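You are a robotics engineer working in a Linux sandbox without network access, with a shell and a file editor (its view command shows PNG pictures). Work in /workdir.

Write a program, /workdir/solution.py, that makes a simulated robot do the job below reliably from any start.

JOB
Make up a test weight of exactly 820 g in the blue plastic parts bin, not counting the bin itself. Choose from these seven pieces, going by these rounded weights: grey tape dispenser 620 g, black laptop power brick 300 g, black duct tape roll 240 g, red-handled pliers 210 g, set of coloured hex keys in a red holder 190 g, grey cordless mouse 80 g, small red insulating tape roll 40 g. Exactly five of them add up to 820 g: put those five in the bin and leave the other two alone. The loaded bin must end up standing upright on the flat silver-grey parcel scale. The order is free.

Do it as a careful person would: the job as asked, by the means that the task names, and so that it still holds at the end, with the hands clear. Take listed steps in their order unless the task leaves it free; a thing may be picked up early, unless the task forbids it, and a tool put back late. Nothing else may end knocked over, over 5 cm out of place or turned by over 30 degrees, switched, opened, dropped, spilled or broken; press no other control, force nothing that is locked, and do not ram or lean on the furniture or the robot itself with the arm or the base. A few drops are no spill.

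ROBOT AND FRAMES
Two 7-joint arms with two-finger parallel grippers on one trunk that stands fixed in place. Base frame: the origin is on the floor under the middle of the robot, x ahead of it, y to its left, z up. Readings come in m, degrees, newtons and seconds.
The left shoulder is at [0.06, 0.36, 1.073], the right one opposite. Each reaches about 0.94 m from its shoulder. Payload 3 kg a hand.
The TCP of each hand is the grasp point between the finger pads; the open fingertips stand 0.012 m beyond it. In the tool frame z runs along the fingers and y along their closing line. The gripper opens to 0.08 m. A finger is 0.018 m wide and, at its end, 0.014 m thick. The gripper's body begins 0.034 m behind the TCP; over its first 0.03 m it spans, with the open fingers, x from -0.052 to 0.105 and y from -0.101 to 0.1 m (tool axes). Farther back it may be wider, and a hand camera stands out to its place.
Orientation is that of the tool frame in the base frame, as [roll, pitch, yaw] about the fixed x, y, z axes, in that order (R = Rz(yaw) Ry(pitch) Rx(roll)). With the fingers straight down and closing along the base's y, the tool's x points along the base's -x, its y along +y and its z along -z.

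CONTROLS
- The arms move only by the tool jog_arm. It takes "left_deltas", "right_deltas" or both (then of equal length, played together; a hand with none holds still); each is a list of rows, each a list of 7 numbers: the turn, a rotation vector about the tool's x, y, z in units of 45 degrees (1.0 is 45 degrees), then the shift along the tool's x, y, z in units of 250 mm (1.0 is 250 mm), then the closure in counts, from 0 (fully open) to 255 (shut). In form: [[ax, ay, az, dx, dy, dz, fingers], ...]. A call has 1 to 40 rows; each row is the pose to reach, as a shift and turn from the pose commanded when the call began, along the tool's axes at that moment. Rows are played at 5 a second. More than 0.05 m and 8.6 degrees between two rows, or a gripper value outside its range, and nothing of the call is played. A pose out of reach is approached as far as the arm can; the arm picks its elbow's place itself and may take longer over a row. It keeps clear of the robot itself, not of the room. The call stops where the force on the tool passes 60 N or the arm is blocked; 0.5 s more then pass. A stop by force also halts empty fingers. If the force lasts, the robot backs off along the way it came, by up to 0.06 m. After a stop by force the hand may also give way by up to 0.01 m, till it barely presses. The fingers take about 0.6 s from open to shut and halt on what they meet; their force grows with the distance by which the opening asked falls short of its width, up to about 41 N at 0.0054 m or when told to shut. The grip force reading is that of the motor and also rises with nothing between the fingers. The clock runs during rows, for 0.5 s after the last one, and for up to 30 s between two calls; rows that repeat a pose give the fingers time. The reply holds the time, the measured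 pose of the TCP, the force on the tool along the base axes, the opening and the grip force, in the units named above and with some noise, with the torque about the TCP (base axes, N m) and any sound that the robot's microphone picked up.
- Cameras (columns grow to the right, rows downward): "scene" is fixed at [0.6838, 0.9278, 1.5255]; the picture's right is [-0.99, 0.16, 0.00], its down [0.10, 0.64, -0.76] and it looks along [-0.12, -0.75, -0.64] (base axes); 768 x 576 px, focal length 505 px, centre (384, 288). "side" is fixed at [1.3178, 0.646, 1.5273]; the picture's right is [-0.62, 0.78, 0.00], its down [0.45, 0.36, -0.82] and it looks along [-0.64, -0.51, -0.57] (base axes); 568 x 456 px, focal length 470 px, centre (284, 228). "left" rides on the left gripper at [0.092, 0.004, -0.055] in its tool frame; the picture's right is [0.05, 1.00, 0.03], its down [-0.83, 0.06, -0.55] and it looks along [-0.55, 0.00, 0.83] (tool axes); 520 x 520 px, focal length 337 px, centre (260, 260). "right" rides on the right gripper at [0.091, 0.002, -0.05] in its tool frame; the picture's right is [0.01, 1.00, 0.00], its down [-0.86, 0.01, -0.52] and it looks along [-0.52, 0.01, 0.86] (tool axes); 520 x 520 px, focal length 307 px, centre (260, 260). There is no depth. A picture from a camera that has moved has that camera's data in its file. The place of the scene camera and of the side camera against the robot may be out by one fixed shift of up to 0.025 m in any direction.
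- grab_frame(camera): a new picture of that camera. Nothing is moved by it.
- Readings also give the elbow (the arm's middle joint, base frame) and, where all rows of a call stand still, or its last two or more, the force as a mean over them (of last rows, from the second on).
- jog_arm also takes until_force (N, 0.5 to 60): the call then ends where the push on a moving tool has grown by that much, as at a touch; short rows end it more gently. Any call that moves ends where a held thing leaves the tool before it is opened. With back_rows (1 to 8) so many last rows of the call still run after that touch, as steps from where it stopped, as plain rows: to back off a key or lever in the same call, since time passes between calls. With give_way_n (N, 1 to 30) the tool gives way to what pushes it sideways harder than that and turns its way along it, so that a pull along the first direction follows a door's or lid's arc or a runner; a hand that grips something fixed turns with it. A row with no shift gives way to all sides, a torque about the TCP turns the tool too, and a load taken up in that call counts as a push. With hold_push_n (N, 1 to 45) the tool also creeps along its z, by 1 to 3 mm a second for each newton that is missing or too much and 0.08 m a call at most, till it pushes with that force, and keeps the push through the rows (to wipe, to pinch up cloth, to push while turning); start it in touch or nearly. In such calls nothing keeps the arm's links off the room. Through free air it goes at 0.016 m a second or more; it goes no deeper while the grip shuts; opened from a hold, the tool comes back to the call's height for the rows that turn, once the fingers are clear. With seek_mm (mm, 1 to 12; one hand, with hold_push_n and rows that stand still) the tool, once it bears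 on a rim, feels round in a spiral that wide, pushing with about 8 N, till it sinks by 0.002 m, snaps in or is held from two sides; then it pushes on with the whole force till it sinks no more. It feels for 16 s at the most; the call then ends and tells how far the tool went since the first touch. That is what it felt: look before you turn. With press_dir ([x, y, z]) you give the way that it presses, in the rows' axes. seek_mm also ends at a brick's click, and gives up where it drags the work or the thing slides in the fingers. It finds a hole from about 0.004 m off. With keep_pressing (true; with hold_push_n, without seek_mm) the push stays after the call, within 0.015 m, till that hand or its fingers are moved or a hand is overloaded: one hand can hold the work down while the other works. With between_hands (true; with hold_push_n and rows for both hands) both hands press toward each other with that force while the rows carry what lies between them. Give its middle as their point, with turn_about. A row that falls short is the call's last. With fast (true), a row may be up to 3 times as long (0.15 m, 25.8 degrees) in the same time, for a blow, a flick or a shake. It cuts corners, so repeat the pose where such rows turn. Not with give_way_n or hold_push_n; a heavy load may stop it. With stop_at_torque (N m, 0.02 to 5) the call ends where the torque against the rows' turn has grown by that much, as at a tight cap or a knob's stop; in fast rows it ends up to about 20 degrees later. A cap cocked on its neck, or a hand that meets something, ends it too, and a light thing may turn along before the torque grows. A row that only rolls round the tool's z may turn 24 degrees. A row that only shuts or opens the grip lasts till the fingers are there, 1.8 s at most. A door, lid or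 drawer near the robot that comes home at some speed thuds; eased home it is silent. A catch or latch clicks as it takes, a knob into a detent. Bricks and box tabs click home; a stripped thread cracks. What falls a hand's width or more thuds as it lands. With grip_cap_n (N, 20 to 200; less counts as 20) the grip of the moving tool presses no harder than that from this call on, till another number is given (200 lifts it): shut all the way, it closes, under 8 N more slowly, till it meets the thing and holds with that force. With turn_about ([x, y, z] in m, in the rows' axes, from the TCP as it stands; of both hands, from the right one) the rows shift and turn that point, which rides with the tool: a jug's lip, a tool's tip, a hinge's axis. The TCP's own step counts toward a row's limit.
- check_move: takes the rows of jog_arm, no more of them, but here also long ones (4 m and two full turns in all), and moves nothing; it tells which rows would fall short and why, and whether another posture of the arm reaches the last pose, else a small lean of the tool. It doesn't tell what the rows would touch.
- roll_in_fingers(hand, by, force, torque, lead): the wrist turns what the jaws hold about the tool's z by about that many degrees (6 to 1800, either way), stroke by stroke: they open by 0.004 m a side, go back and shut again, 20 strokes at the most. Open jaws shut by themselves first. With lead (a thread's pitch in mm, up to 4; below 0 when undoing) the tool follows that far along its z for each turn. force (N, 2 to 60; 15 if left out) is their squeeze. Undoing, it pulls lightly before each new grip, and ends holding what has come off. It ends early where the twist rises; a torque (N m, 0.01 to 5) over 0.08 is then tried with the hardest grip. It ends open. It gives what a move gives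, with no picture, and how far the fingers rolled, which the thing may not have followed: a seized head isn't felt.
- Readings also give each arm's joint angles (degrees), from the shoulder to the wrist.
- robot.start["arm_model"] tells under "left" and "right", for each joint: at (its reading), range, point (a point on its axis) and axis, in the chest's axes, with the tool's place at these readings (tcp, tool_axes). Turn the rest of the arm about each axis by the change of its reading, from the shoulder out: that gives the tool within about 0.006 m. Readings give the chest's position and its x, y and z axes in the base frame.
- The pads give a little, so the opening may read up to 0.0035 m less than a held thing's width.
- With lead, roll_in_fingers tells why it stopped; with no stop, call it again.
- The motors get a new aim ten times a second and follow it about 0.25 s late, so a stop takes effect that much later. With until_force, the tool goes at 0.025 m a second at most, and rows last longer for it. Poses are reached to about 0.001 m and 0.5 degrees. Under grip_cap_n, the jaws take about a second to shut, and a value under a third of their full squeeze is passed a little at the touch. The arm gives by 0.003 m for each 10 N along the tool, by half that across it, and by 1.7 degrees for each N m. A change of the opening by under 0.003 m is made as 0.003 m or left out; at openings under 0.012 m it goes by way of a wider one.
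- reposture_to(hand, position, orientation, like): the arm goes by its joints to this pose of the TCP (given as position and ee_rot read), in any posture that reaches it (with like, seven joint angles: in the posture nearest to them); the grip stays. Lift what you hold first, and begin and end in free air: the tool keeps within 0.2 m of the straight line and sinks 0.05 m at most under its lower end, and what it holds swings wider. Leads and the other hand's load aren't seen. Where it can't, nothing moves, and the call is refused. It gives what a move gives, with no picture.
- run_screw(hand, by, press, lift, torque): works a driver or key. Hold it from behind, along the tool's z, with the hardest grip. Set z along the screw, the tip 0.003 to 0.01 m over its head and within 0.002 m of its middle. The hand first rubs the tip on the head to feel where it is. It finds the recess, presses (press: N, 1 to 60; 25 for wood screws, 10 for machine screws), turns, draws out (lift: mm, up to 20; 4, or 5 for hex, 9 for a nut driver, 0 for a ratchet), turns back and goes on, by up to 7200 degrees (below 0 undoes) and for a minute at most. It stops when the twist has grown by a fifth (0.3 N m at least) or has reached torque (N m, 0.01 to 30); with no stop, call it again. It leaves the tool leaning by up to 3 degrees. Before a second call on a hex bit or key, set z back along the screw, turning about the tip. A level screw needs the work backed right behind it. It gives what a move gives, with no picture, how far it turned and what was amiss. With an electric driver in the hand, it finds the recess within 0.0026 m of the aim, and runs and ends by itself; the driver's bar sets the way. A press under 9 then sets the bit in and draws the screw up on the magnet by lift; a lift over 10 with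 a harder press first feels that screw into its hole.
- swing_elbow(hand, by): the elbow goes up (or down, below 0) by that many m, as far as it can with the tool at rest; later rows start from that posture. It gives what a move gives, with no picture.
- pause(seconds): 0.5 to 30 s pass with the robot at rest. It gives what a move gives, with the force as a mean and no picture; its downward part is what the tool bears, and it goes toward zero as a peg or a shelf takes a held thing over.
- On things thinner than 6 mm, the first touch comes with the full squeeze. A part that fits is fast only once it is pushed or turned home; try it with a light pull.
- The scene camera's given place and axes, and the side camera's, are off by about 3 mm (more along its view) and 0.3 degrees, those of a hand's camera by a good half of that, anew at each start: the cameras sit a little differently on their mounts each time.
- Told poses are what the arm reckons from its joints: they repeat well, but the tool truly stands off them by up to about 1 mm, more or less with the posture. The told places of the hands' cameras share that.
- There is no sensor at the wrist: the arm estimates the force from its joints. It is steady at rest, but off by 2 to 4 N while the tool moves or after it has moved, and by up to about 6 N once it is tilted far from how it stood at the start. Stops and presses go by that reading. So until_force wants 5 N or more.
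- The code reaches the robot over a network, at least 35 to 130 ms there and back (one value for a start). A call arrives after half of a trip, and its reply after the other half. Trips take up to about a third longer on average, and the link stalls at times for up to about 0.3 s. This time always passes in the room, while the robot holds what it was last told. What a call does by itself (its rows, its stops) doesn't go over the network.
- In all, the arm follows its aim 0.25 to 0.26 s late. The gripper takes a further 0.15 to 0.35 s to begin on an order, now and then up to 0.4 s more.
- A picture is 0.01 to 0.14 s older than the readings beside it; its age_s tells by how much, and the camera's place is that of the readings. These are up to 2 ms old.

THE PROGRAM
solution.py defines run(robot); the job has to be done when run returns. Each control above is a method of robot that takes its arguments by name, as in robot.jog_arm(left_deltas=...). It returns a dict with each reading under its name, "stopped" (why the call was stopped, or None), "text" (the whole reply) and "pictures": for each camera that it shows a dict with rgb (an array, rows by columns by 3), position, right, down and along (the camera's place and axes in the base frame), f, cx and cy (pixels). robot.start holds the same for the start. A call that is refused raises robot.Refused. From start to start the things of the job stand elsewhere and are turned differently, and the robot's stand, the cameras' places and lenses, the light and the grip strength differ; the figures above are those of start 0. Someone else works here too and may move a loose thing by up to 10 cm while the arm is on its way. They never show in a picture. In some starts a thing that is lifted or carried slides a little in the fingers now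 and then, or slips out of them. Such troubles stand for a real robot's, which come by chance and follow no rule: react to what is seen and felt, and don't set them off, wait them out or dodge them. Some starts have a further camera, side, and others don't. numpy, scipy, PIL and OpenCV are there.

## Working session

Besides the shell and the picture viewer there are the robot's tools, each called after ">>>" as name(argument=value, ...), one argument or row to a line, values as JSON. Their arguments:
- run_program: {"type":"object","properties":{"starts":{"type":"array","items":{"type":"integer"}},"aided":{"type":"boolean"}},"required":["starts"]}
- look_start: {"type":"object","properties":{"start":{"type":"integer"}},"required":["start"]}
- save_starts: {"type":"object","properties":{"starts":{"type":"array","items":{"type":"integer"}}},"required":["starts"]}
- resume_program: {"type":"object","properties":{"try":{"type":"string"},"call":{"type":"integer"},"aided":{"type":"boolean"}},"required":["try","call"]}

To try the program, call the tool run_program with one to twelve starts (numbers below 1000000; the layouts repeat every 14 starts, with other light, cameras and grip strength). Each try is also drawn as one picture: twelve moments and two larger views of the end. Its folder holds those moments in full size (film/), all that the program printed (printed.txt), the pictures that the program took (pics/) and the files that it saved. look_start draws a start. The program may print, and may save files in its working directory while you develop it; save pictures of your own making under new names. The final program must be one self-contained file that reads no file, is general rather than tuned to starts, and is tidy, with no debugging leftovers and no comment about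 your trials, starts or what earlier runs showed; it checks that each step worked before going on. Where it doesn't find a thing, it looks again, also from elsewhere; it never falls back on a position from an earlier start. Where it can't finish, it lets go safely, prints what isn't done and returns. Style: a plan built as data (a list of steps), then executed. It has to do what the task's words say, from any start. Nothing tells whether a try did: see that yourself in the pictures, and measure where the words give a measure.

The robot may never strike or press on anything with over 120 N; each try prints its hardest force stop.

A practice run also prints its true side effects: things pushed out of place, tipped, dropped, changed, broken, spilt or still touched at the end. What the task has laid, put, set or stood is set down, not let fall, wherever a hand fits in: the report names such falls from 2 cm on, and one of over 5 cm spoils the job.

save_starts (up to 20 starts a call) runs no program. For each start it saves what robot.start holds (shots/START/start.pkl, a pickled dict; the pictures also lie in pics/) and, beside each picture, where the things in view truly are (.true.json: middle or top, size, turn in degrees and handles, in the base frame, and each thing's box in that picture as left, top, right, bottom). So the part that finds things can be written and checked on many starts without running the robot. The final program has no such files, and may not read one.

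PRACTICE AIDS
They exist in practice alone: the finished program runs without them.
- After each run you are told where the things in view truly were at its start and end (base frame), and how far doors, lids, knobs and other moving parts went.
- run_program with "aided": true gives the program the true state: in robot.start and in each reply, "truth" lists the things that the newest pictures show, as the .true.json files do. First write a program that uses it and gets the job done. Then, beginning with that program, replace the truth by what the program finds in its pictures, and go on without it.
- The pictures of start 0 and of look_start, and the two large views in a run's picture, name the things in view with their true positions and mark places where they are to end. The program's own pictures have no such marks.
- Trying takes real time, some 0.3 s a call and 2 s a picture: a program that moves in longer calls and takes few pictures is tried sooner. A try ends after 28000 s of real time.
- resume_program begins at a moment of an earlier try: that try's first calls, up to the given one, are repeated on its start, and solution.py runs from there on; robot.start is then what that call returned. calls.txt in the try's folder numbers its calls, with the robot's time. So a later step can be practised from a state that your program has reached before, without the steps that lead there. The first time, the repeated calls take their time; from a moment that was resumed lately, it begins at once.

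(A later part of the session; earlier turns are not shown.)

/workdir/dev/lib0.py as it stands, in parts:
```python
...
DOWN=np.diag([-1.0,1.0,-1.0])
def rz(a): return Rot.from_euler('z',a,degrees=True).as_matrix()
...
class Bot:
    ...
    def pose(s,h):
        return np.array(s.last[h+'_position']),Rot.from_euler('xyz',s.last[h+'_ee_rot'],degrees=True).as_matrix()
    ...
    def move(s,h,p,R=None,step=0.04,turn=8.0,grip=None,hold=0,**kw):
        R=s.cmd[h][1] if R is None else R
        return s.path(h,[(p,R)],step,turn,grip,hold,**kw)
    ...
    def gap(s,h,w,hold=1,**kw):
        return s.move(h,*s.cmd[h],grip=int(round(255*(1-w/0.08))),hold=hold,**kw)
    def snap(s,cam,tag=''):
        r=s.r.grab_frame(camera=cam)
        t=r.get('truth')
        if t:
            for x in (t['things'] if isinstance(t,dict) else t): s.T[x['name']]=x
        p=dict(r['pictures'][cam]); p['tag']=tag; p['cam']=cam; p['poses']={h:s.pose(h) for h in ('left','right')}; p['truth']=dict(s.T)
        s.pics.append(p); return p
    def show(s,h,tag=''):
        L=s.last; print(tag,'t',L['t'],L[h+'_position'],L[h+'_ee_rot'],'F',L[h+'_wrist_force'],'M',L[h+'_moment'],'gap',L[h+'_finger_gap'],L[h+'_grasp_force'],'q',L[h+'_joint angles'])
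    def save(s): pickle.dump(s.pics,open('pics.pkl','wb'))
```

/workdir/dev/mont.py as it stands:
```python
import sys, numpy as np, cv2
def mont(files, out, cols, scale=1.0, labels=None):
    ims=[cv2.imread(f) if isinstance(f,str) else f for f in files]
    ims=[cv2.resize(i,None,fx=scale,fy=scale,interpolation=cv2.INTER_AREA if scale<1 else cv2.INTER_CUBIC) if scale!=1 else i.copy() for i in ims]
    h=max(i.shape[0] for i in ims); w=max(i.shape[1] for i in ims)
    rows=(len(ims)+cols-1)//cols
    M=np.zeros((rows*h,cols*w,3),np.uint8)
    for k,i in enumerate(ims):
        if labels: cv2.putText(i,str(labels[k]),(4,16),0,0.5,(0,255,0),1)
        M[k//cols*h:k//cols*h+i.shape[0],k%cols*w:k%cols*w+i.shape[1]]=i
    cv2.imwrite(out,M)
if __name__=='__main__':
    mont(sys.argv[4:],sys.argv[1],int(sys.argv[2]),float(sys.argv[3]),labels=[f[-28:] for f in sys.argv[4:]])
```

>>> run_program(
  starts=[0],
  aided=true,
)

```text
start 0: the program ran to its end; ended at 33 s after 29 calls; force stops 0; side effects: none; picture: runs/002_start0/film.png
truly, at the start (base frame, m): laptop power brick middle [0.651, 0.528, 0.797], turned 94.0 degrees; parts bin middle [0.704, -0.151, 0.846], turned 113.0 degrees; hex key set middle [0.692, 0.223, 0.798], turned 176.0 degrees; pliers middle [0.731, 0.37, 0.791], turned 67.0 degrees; cordless mouse middle [0.82, 0.118, 0.802], turned 42.0 degrees; insulating tape middle [0.681, 0.091, 0.793], turned -102.0 degrees; parcel scale middle [0.827, -0.428, 0.793], turned -172.0 degrees
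truly, at the end (base frame, m): laptop power brick middle [0.651, 0.528, 0.797], turned 94.0 degrees; parts bin middle [0.704, -0.151, 0.846], turned 113.0 degrees; hex key set middle [0.692, 0.223, 0.798], turned 176.0 degrees; pliers middle [0.731, 0.37, 0.791], turned 67.0 degrees; cordless mouse middle [0.82, 0.118, 0.802], turned 42.0 degrees; insulating tape middle [0.681, 0.091, 0.793], turned -102.0 degrees; parcel scale middle [0.827, -0.428, 0.793], turned -172.0 degrees
truly, parts that move: parcel scale tare button slides from 0 (shut) to 2 (open) mm: -0 at the start, -0 to -0 on the way, -0 at the end
0.801], 'handles': [[0.708, 0.336, 0.791]]}, {'name': 'cordless mouse', 'centre': [0.82, 0.118, 0.802], 'size': [0.059, 0.112, 0.036], 'yaw': 42.0, 'tilt': 0, 'foot_top_z': [0.784, 0.819]}, {'name': 'insulating tape', 'centre': [0.681, 0.091, 0.793], 'size': [0.062, 0.062, 0.019], 'yaw': -102.0, 'tilt': 0, 'foot_top_z': [0.784, 0.803]}, {'name': 'parcel scale', 'centre': [0.827, -0.428, 0.793], 'size': [0.17, 0.22, 0.018], 'yaw': -172.0, 'tilt': 0, 'foot_top_z': [0.784, 0.802]}, {'name': 'parcel scale tare button', 'centre': [0.761, -0.35, 0.803], 'handles': [[0.761, -0.35, 0.804]], 'moves': 'slides', 'axis': [0.0, 0.0, -1.0], 'now': -0.0, 'shut_open': [0.0, 0.002]}, {'name': 'lid', 'centre': [0.968, -0.161, 0.994], 'size': [0.032, 0.032, 0.013], 'yaw': 15.0, 'tilt': 0, 'foot_top_z': [0.987, 1.0]}, {'name': 'water bottle', 'centre': [0.968, -0.161, 0.89], 'size': [0.064, 0.064, 0.213], 'yaw': 15.0, 'tilt': 0, 'foot_top_z': [0.784, 0.997]}, {'name': 'duct tape', 'centre': [0.909, -0.048, 0.808], 'size': [0.115, 0.115, 0.048], 'yaw': 50.0, 'tilt': 0, 'foot_top_z': [0.784, 0.832]}], 'pictures': {}}
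 t 15.4 [0.5, -0.0594, 1.2406] [-179.9, 57.8, -90.0] F [0.4, -0.3, -0.1] M [0.09, 0.04, 0.06] gap 0.08 0.0 q [134.4, 31.6, -129.1, 123.8, 82.2, 87.4, -102.1]
 t 17.0 [0.4996, 0.1689, 1.1006] [179.9, 0.1, -179.9] F [1.8, 0.0, -1.1] M [0.02, 0.35, 0.04] gap 0.08 0.1 q [7.6, -13.4, 15.0, 128.6, 3.6, 64.4, 20.8]
 t 18.8 [0.5006, 0.1397, 1.1001] [179.9, 0.2, -134.8] F [3.7, -0.4, -0.4] M [0.2, 0.72, -0.01] gap 0.08 0.2 q [4.5, -11.4, 21.0, 126.2, 4.3, 64.6, 68.4]
 t 20.6 [0.5001, 0.14, 1.1003] [180.0, 0.2, -89.8] F [2.8, 0.3, 0.7] M [0.02, 0.45, 0.01] gap 0.08 0.0 q [0.5, -11.8, 24.7, 126.2, 5.2, 64.7, 112.7]
 t 24.7 [0.5003, 0.14, 1.0998] [180.0, 0.0, 134.8] F [-0.2, 0.0, 1.0] M [0.0, 0.21, -0.04] gap 0.08 0.1 q [12.7, -11.0, 13.2, 126.3, 2.8, 64.4, -20.8]
 t 26.6 [0.5003, 0.1399, 1.0999] [-180.0, -0.2, 89.6] F [2.4, -0.9, 0.1] M [0.16, 0.53, -0.19] gap 0.08 0.1 q [16.4, -10.8, 9.7, 126.3, 1.8, 64.5, -65.2]
 t 28.8 [0.4995, 0.12, 1.1404] [-179.9, 60.0, 89.9] F [2.5, 1.3, -1.8] M [-0.09, 0.32, -0.45] gap 0.08 0.0 q [23.2, -15.8, -10.0, 136.5, 66.3, 63.3, -111.9]
 t 30.8 [0.4998, 0.1202, 1.1403] [-179.8, 60.0, 90.0] F [2.8, 1.4, -2.1] M [-0.18, 0.34, -0.55] gap 0.0 26.2 q [23.2, -15.7, -10.0, 136.5, 66.3, 63.3, -111.9]
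 t 33.0 [0.4997, 0.0801, 1.1206] [179.9, -0.2, 89.8] F [-0.5, 1.7, -0.5] M [-0.01, 0.1, -0.04] gap 0.0 26.5 q [20.2, -6.6, 11.9, 118.6, 1.2, 67.8, -58.6]
```

```bash
cd /workdir; ls runs runs/002_start0 runs/002_start0/*/; cut -c1-700 runs/002_start0/printed.txt | head -50; head -5 runs/002_start0/calls.txt | cut -c1-300
```

```text
runs:
002_start0

runs/002_start0:
calls.txt
film
film.png
pics
pics.pkl
printed.txt
solution.py

runs/002_start0/film/:
00_0s.png
01_5s.png
02_5s.png
03_12s.png
04_19s.png
05_19s.png
06_25s.png
07_25s.png
08_31s.png
09_33s.png
10_33s.png
11_33s.png

runs/002_start0/pics/:
000_left.json
000_left.png
000_right.json
000_right.png
000_scene.json
000_scene.png
000_side.json
000_side.png
002_right.json
002_right.png
003_right.json
003_right.png
006_right.json
006_right.png
008_right.json
008_right.png
011_right.json
011_right.png
016_right.json
016_right.png
019_right.json
019_right.png
021_right.json
021_right.png
024_right.json
024_right.png
026_right.json
026_right.png
028_right.json
028_right.png
032_right.json
032_right.png
033_scene.json
033_scene.png
034_side.json
034_side.png
/workdir/runs/002_start0 ['.link', 'solution.py', 'printed.txt', 'pics']
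[{'name': 'laptop power brick', 'centre': [0.651, 0.528, 0.797], 'size': [0.135, 0.052, 0.028], 'yaw': 94.0, 'tilt': 0, 'foot_top_z': [0.784, 0.811]}, {'name': 'parts bin', 'centre': [0.704, -0.151, 0.846], 'size': [0.15, 0.235, 0.125], 'yaw': 113.0, 'tilt': 0, 'foot_top_z': [0.784, 0.909], 'handles': [[0.809, -0.106, 0.848]]}, {'name': 'hex key set', 'centre': [0.692, 0.223, 0.798], 'size': [0.105, 0.036, 0.028], 'yaw': 176.0, 'tilt': 0, 'foot_top_z': [0.784, 0.812]}, {'name': 'pliers', 'centre': [0.731, 0.37, 0.791], 'size': [0.173, 0.04, 0.016], 'yaw': 67.0, 'tilt': 1, 'foot_top_z': [0.782, 0.801], 'handles': [[0.708, 0.336, 0.791]]}, {'name': 'cordless mouse', 'centre': [0.82, 0.118, 0.8
['Refused', 'start']
  stop right None err 0.034
1.8256871700286865 dict_keys(['stopped', 'text', 't', 'left_position', 'left_ee_rot', 'left_wrist_force', 'left_moment', 'left_finger_gap', 'left_grasp_force', 'left_joint angles', 'left_elbow', 'right_position', 'right_ee_rot', 'right_wrist_force', 'right_moment', 'right_finger_gap', 'right_grasp_force', 'right_joint angles', 'right_elbow', 'right hand out of reach, approached as far as the arm can', "right joints allow a turn about the tool's z of", 'chest position', 'chest axes', 'truth', 'pictures']) dict_keys([])
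t: 2.8
left_position: [0.4405, 0.2986, 1.1847]
left_ee_rot: [179.9, 0.1, -179.9]
left_wrist_force: [1.3, -1.5, 1.1]
left_moment: [0.29, 0.37, 0.02]
left_finger_gap: 0.08
left_grasp_force: 0.0
left_joint angles: [3.6, -31.7, 4.4, 132.8, 2.3, 78.7, 7.1]
left_elbow: [-0.037, 0.36, 1.3849]
right_position: [0.6913, -0.1549, 1.1084]
right_ee_rot: [-179.9, -26.0, -180.0]
right_wrist_force: [0.7, -0.3, 1.2]
right_moment: [-0.01, 0.15, -0.03]
right_finger_gap: 0.08
right_grasp_force: 0.0
right_joint angles: [13.3, 56.1, 7.9, 23.7, 2.0, 125.1, 19.9]
right_elbow: [0.3569, -0.2781, 1.1809]
right hand out of reach, approached as far as the arm can: row 7 (row 7: the arm is stretched; short by 0.033 m and 4.0 degrees)
right joints allow a turn about the tool's z of: [100.0, -230.0]
chest position: [-0.0002, 0.0001, 1.0728]
chest axes: [[1.0, 0.0, 0.0001], [0.0, 1.0, 0.0], [-0.0001, 0.0, 1.0]]
0.4527461528778076 dict_keys(['stopped', 'text', 'taken', 'truth', 'pictures']) taken
{'stopped': None, 'text': 'every row is in reach', 'every row is in reach': '', 'truth': [{'name': 'laptop power brick', 'centre': [0.651, 0.528, 0.797], 'size': [0.135, 0.052, 0.028], 'yaw': 94.0, 'tilt': 0, 'foot_top_z': [0.784, 0.811]}, {'name': 'parts bin', 'centre': [0.704, -0.151, 0.846], 'size': [0.15, 0.235, 0.125], 'yaw': 113.0, 'tilt': 0, 'foot_top_z': [0.784, 0.909], 'handles': [[0.809, -0.106, 0.848]]}, {'name': 'hex key set', 'centre': [0.692, 0.223, 0.798], 'size': [0.105, 0.036, 0.028], 'yaw': 176.0, 'tilt': 0, 'foot_top_z': [0.784, 0.812]}, {'name': 'pliers', 'centre': [0.731, 0.37, 0.791], 'size': [0.173, 0.04, 0.016], 'yaw': 67.0, 'tilt': 1, 'foot_top_z': [0.782, 0.801], 'h
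{'stopped': None, 'text': 'right hand would fall short: row 1 (row 1: the arm is stretched; short by 0.059 m and 3.0 degrees; no clear posture reaches the last pose from here)', 'right hand would fall short': 'row 1 (row 1: the arm is stretched; short by 0.059 m and 3.0 degrees; no clear posture reaches the last pose from here)', 'truth': [{'name': 'laptop power brick', 'centre': [0.651, 0.528, 0.797], 'size': [0.135, 0.052, 0.028], 'yaw': 94.0, 'tilt': 0, 'foot_top_z': [0.784, 0.811]}, {'name': 'parts bin', 'centre': [0.704, -0.151, 0.846], 'size': [0.15, 0.235, 0.125], 'yaw': 113.0, 'tilt': 0, 'foot_top_z': [0.784, 0.909], 'handles': [[0.809, -0.106, 0.848]]}, {'name': 'hex key set', 'cent
 t 15.4 [0.5, -0.0594, 1.2406] [-179.9, 57.8, -90.0] F [0.4, -0.3, -0.1] M [0.09, 0.04, 0.06] gap 0.08 0.0 q [134.4, 31.6, -129.1, 123.8, 82.2, 87.4, -102.1]
 t 17.0 [0.4996, 0.1689, 1.1006] [179.9, 0.1, -179.9] F [1.8, 0.0, -1.1] M [0.02, 0.35, 0.04] gap 0.08 0.1 q [7.6, -13.4, 15.0, 128.6, 3.6, 64.4, 20.8]
 t 18.8 [0.5006, 0.1397, 1.1001] [179.9, 0.2, -134.8] F [3.7, -0.4, -0.4] M [0.2, 0.72, -0.01] gap 0.08 0.2 q [4.5, -11.4, 21.0, 126.2, 4.3, 64.6, 68.4]
 t 20.6 [0.5001, 0.14, 1.1003] [180.0, 0.2, -89.8] F [2.8, 0.3, 0.7] M [0.02, 0.45, 0.01] gap 0.08 0.0 q [0.5, -11.8, 24.7, 126.2, 5.2, 64.7, 112.7]
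 t 24.7 [0.5003, 0.14, 1.0998] [180.0, 0.0, 134.8] F [-0.2, 0.0, 1.0] M [0.0, 0.21, -0.04] gap 0.08 0.1 q [12.7, -11.0, 13.2, 126.3, 2.8, 64.4, -20.8]
 t 26.6 [0.5003, 0.1399, 1.0999] [-180.0, -0.2, 89.6] F [2.4, -0.9, 0.1] M [0.16, 0.53, -0.19] gap 0.08 0.1 q [16.4, -10.8, 9.7, 126.3, 1.8, 64.5, -65.2]
 t 28.8 [0.4995, 0.12, 1.1404] [-179.9, 60.0, 89.9] F [2.5, 1.3, -1.8] M [-0.09, 0.32, -0.45] gap 0.08 0.0 q [23.2, -15.8, -10.0, 136.5, 66.3, 63.3, -111.9]
 t 30.8 [0.4998, 0.1202, 1.1403] [-179.8, 60.0, 90.0] F [2.8, 1.4, -2.1] M [-0.18, 0.34, -0.55] gap 0.0 26.2 q [23.2, -15.7, -10.0, 136.5, 66.3, 63.3, -111.9]
 t 33.0 [0.4997, 0.0801, 1.1206] [179.9, -0.2, 89.8] F [-0.5, 1.7, -0.5] M [-0.01, 0.1, -0.04] gap 0.0 26.5 q [20.2, -6.6, 11.9, 118.6, 1.2, 67.8, -58.6]
1 2.8 s jog_arm
2 2.8 s grab_frame
3 2.9 s grab_frame
4 5.4 s jog_arm
5 5.5 s grab_frame
```

```bash
cd /workdir; R=runs/002_start0/pics; python3 dev/mont.py view/a.png 2 1.4 $R/{003,006,008,011}_right.png;  python3 dev/mont.py view/b.png 3 1.2 $R/{016,019,021,026,028,032}_right.png
```

```text
(no output)
```

View /workdir/view/a.png

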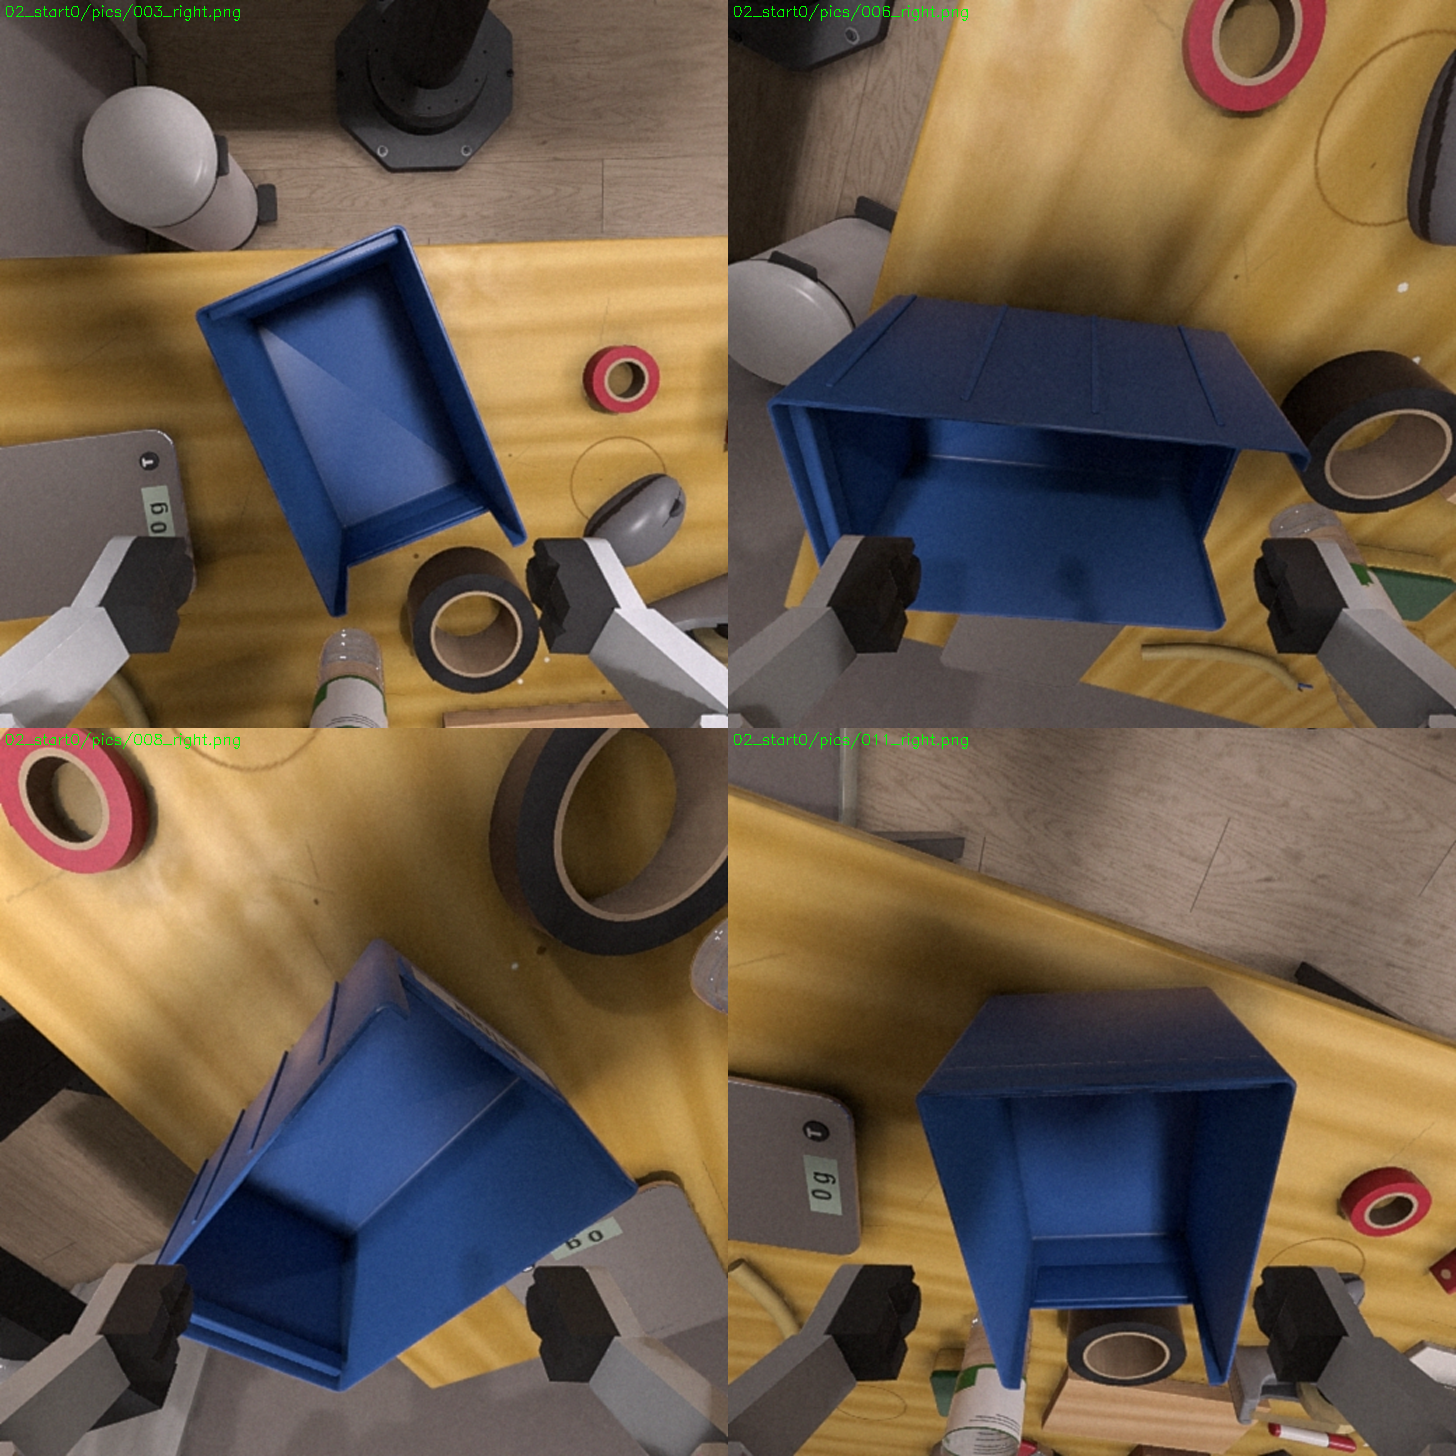

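View /workdir/view/b.png

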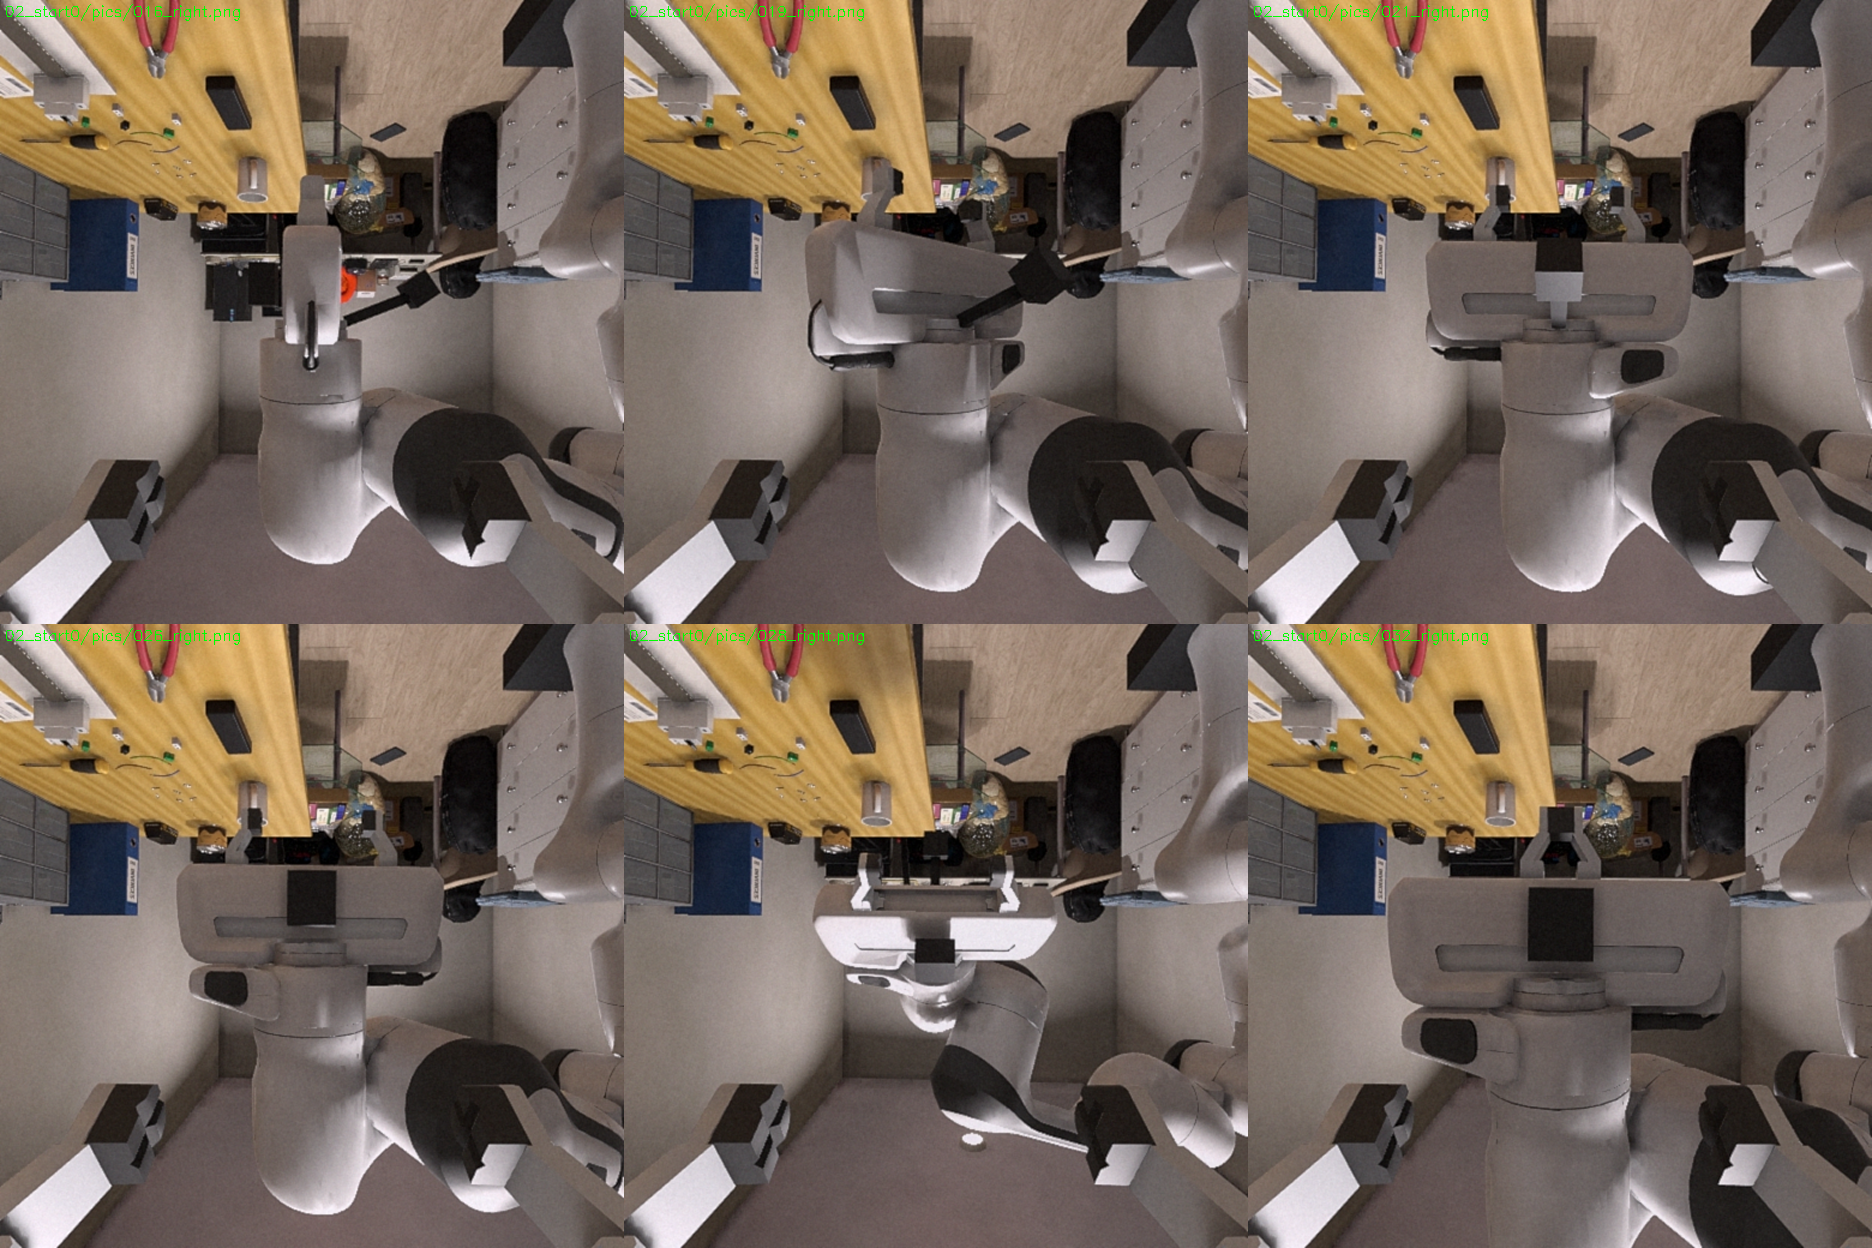

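```bash
cd /workdir; cat > dev/geo.py <<'E'
import numpy as np, cv2, pickle
from scipy.spatial.transform import Rotation as Rot
def proj(p,X):
    d=np.asarray(X,float)-p['position']; z=d@p['along']
    return np.stack([p['cx']+p['f']*(d@p['right'])/z,p['cy']+p['f']*(d@p['down'])/z],-1)
def plane(p,o,u,v,ur,vr,res,grid=0.01,off=-0.5):
    us=np.arange(ur[0],ur[1],res); vs=np.arange(vr[0],vr[1],res)
    X=o+us[None,:,None]*u+vs[:,None,None]*v
    uv=(proj(p,X)+off).astype(np.float32)
    im=cv2.remap(np.ascontiguousarray(p['rgb'][...,::-1]),uv[...,0],uv[...,1],cv2.INTER_CUBIC)
    if grid:
        im=(255*(im/255)**0.6).astype(np.uint8)
        for a in np.arange(np.ceil(ur[0]/grid),ur[1]/grid):
            x=int(round((a*grid-ur[0])/res))
            for b in np.arange(np.ceil(vr[0]/grid),vr[1]/grid):
                y=int(round((b*grid-vr[0])/res)); cv2.circle(im,(x,y),2 if a%5==0 and b%5==0 else 1,(0,0,255) if a==0 or b==0 else (0,255,0),-1)
    return im
E
cd dev; python3 -c "
from geo import *; from mont import mont
P=pickle.load(open('../runs/002_start0/pics.pkl','rb'))
p=P[4]; o,R=p['poses']['left']
a=plane(p,o,R[:,0],R[:,2],(-.1,.14),(-.16,.02),0.0003)
p=P[10]; o,R=p['poses']['left']
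b=plane(p,o,R[:,1],R[:,2],(-.12,.12),(-.16,.02),0.0003)
u=np.array([np.cos(np.radians(113)),np.sin(np.radians(113)),0]); v=np.array([-u[1],u[0],0]); Z=np.array([0,0,1.])
c=plane(P[0],np.array([.704,-.151,.909]),v,u,(-.14,.14),(-.1,.1),0.00035)
d=plane(P[1],np.array([.704,-.151,.784])-0.073*u,v,-Z,(-.14,.14),(-.16,.04),0.00035)
mont([a,b,c,d],'../view/a.png',2)
"
```

```text
(no output)
```

View /workdir/view/a.png

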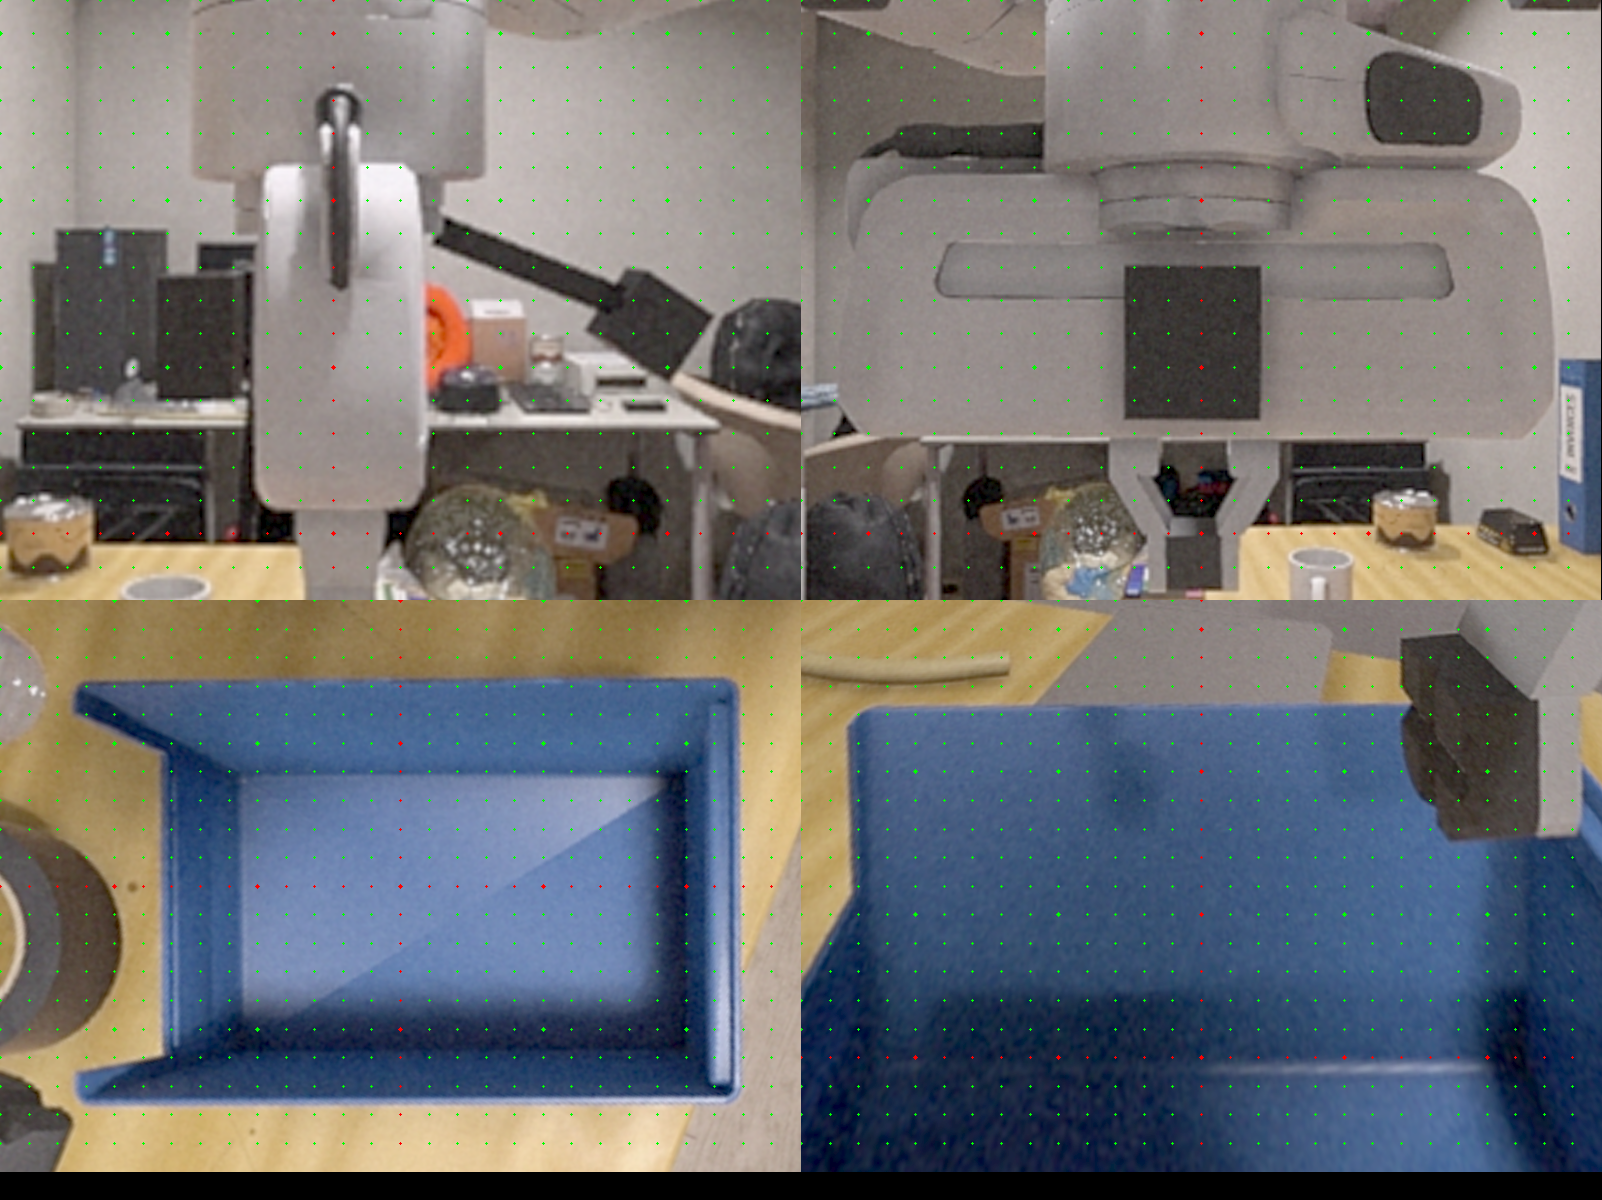

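```bash
cd /workdir; cat > dev/e2.py <<'E'
def run(robot):
    b=Bot(robot); h='right'
    B=b.T['parts bin']; c=np.array(B['centre']); z0=B['foot_top_z'][0]; c[2]=z0
    yaw=(B['yaw']+90)%180-90
    R=rz(yaw)@DOWN; X=R[:,0]; Z=np.array([0,0,1.]); F=np.array(B['handles'][0])-c; F[2]=0; F/=np.linalg.norm(F)
    b.move(h,c+0.25*Z,R,grip=255)
    def probe(off,tag,R=R,low=0.02):
        b.move(h,c+off+0.16*Z,R,hold=2); b.move(h,c+off+0.11*Z,R,hold=2)
        r=b.move(h,c+off+low*Z,R,step=0.01,until_force=6); b.show(h,tag); print(tag,'height',b.pose(h)[0][2]-z0)
        b.snap('scene'); print(b.T['parts bin'])
        b.move(h,c+off+0.16*Z,R)
    probe(0.01*F,'centre')
    probe(0.01*F+0.03*X,'wall at .04')
    probe(0.01*F-0.015*X,'wall at .087')
    probe(0.01*F+0.118*X,'box over wall')
    t=b.T['insulating tape']; p=np.array(t['centre']); p[2]=z0+0.016
    b.move(h,p+0.2*Z,DOWN,grip=0); b.move(h,p+0.1*Z,rz(-80)@DOWN); b.snap(h); b.move(h,p,step=0.02); b.gap(h,0); b.show(h,'grip')
    b.move(h,p+0.17*Z); b.snap(h); b.move(h,c+0.01*F+0.18*Z,R); b.move(h,c+0.01*F+0.085*Z,R,step=0.02); r=b.gap(h,0.08); print(r['text'][-300:])
    b.move(h,c+0.25*Z); b.snap(h)
    b.save()
E
cat dev/lib0.py dev/e2.py > solution.py
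```

```text
(no output)
```

>>> run_program(
  starts=[4],
  aided=true,
)

```text
start 4: the program ran to its end; ended at 47 s after 33 calls; force stops 0; side effects: red tape was dropped, not set down; insulating tape was let fall 6 cm into its place; picture: runs/003_start4/film.png
truly, at the start (base frame, m): laptop power brick middle [0.721, 0.437, 0.797], turned -120.0 degrees; parts bin middle [0.708, -0.223, 0.846], turned 2.0 degrees; hex key set middle [0.839, 0.051, 0.797], turned -104.0 degrees; pliers middle [0.716, 0.234, 0.791], turned -162.0 degrees; cordless mouse middle [0.708, 0.15, 0.801], turned -80.0 degrees; insulating tape middle [0.656, 0.029, 0.793], turned 19.0 degrees; parcel scale middle [0.737, -0.49, 0.792], turned -56.0 degrees
truly, at the end (base frame, m): laptop power brick middle [0.721, 0.437, 0.797], turned -120.0 degrees; parts bin middle [0.711, -0.223, 0.846], turned 3.0 degrees; hex key set middle [0.839, 0.051, 0.797], turned -104.0 degrees; pliers middle [0.716, 0.234, 0.791], turned -162.0 degrees; cordless mouse middle [0.708, 0.15, 0.801], turned -80.0 degrees; insulating tape middle [0.709, -0.234, 0.797], turned 107.0 degrees; parcel scale middle [0.737, -0.49, 0.792], turned -56.0 degrees; duct tape middle [0.909, -0.098, 0.807], turned 47.0 degrees; parcel scale tare button middle [0.696, -0.583, 0.802], slid to -0.0 (shut 0.0, open 0.002); short cable offcut middle [1.035, -0.437, 0.791], turned 29.0 degrees; sponge middle [1.086, -0.234, 0.799]; tape dispenser middle [0.931, 0.09, 0.819], turned 71.0 degrees
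truly, parts that move: parcel scale tare button slides from 0 (shut) to 2 (open) mm: -0 at the start, -0 to -0 on the way, -0 at the end; sixteen amp breaker lever turns from -35 (shut) to 35 (open) degrees: -35 at the start, -35 to -35 on the way, -35 at the end
80.0, -0.2, -178.0] F [-1.4, 0.5, -0.1] M [-0.09, -0.34, -0.24] gap 0.0 22.3 q [9.1, 37.1, 2.2, 101.0, -2.0, 42.1, 10.3]
centre height 0.05399999999999994
{'name': 'parts bin', 'centre': [0.709, -0.223, 0.846], 'size': [0.15, 0.235, 0.125], 'yaw': 3.0, 'tilt': 0, 'foot_top_z': [0.783, 0.908], 'handles': [[0.714, -0.337, 0.848]]}
  stop right stopped in row 8 (right hand): the force on the tool changed by as much as was asked; the commanded pose now lies on the row's line, as far along as the tool got err 0.0216
wall at .04 t 15.6 [0.6777, -0.2341, 0.8246] [-180.0, -0.1, -178.1] F [-1.0, 1.3, -0.3] M [-0.2, -0.18, -0.18] gap 0.0 21.5 q [9.3, 34.1, 2.3, 108.8, -2.1, 37.2, 11.0]
wall at .04 height 0.04159999999999997
{'name': 'parts bin', 'centre': [0.709, -0.223, 0.846], 'size': [0.15, 0.235, 0.125], 'yaw': 3.0, 'tilt': 0, 'foot_top_z': [0.783, 0.908], 'handles': [[0.715, -0.337, 0.848]]}
  stop right stopped in row 5 (right hand): the force on the tool changed by as much as was asked; the commanded pose now lies on the row's line, as far along as the tool got err 0.051
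wall at .087 t 22.2 [0.7235, -0.2326, 0.854] [180.0, 0.1, -178.0] F [-2.1, 0.6, -2.0] M [0.14, -0.29, -0.07] gap 0.0 21.7 q [8.9, 37.4, 2.2, 97.6, -1.9, 44.9, 10.0]
wall at .087 height 0.07099999999999995
{'name': 'parts bin', 'centre': [0.71, -0.223, 0.846], 'size': [0.15, 0.235, 0.125], 'yaw': 3.0, 'tilt': 0, 'foot_top_z': [0.783, 0.908], 'handles': [[0.715, -0.337, 0.848]]}
  stop right stopped in row 4 (right hand): the force on the tool changed by as much as was asked; the commanded pose now lies on the row's line, as far along as the tool got err 0.0595
box over wall t 28.8 [0.591, -0.2375, 0.8625] [-179.9, 0.7, -178.0] F [-3.0, -0.4, -1.5] M [0.28, -0.4, -0.35] gap 0.0 22.0 q [9.9, 18.4, 3.0, 128.9, -2.2, 32.1, 12.7]
box over wall height 0.07950000000000002
{'name': 'parts bin', 'centre': [0.711, -0.223, 0.846], 'size': [0.15, 0.235, 0.125], 'yaw': 3.0, 'tilt': 0, 'foot_top_z': [0.783, 0.908], 'handles': [[0.716, -0.337, 0.848]]}
grip t 38.2 [0.6544, 0.029, 0.7982] [-179.3, -0.1, 100.0] F [-1.3, 1.2, -2.5] M [-0.02, -0.39, -0.31] gap 0.0605 32.2 q [36.3, 49.4, -3.9, 85.3, 4.7, 46.1, 110.5]
gap: 0.0796
right_grasp_force: 0.1
right_joint angles: [9.3, 33.9, 2.1, 101.4, -1.7, 44.9, 9.9]
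right_elbow: [0.3011, -0.318, 1.2889]
right joints allow a turn about the tool's z of: [140.0, -250.0]
chest position: [-0.0001, 0.0, 1.073]
chest axes: [[1.0, 0.0, 0.0], [0.0, 1.0, 0.0], [0.0, 0.0, 1.0]]
```

```bash
cd /workdir; cut -c1-400 runs/003*/printed.txt
```

```text
  stop right stopped in row 7 (right hand): the force on the tool changed by as much as was asked; the commanded pose now lies on the row's line, as far along as the tool got err 0.034
centre t 8.1 [0.709, -0.233, 0.837] [-180.0, -0.2, -178.0] F [-1.4, 0.5, -0.1] M [-0.09, -0.34, -0.24] gap 0.0 22.3 q [9.1, 37.1, 2.2, 101.0, -2.0, 42.1, 10.3]
centre height 0.05399999999999994
{'name': 'parts bin', 'centre': [0.709, -0.223, 0.846], 'size': [0.15, 0.235, 0.125], 'yaw': 3.0, 'tilt': 0, 'foot_top_z': [0.783, 0.908], 'handles': [[0.714, -0.337, 0.848]]}
  stop right stopped in row 8 (right hand): the force on the tool changed by as much as was asked; the commanded pose now lies on the row's line, as far along as the tool got err 0.0216
wall at .04 t 15.6 [0.6777, -0.2341, 0.8246] [-180.0, -0.1, -178.1] F [-1.0, 1.3, -0.3] M [-0.2, -0.18, -0.18] gap 0.0 21.5 q [9.3, 34.1, 2.3, 108.8, -2.1, 37.2, 11.0]
wall at .04 height 0.04159999999999997
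{'name': 'parts bin', 'centre': [0.709, -0.223, 0.846], 'size': [0.15, 0.235, 0.125], 'yaw': 3.0, 'tilt': 0, 'foot_top_z': [0.783, 0.908], 'handles': [[0.715, -0.337, 0.848]]}
  stop right stopped in row 5 (right hand): the force on the tool changed by as much as was asked; the commanded pose now lies on the row's line, as far along as the tool got err 0.051
wall at .087 t 22.2 [0.7235, -0.2326, 0.854] [180.0, 0.1, -178.0] F [-2.1, 0.6, -2.0] M [0.14, -0.29, -0.07] gap 0.0 21.7 q [8.9, 37.4, 2.2, 97.6, -1.9, 44.9, 10.0]
wall at .087 height 0.07099999999999995
{'name': 'parts bin', 'centre': [0.71, -0.223, 0.846], 'size': [0.15, 0.235, 0.125], 'yaw': 3.0, 'tilt': 0, 'foot_top_z': [0.783, 0.908], 'handles': [[0.715, -0.337, 0.848]]}
  stop right stopped in row 4 (right hand): the force on the tool changed by as much as was asked; the commanded pose now lies on the row's line, as far along as the tool got err 0.0595
box over wall t 28.8 [0.591, -0.2375, 0.8625] [-179.9, 0.7, -178.0] F [-3.0, -0.4, -1.5] M [0.28, -0.4, -0.35] gap 0.0 22.0 q [9.9, 18.4, 3.0, 128.9, -2.2, 32.1, 12.7]
box over wall height 0.07950000000000002
{'name': 'parts bin', 'centre': [0.711, -0.223, 0.846], 'size': [0.15, 0.235, 0.125], 'yaw': 3.0, 'tilt': 0, 'foot_top_z': [0.783, 0.908], 'handles': [[0.716, -0.337, 0.848]]}
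grip t 38.2 [0.6544, 0.029, 0.7982] [-179.3, -0.1, 100.0] F [-1.3, 1.2, -2.5] M [-0.02, -0.39, -0.31] gap 0.0605 32.2 q [36.3, 49.4, -3.9, 85.3, 4.7, 46.1, 110.5]
gap: 0.0796
right_grasp_force: 0.1
right_joint angles: [9.3, 33.9, 2.1, 101.4, -1.7, 44.9, 9.9]
right_elbow: [0.3011, -0.318, 1.2889]
right joints allow a turn about the tool's z of: [140.0, -250.0]
chest position: [-0.0001, 0.0, 1.073]
chest axes: [[1.0, 0.0, 0.0], [0.0, 1.0, 0.0], [0.0, 0.0, 1.0]]
```

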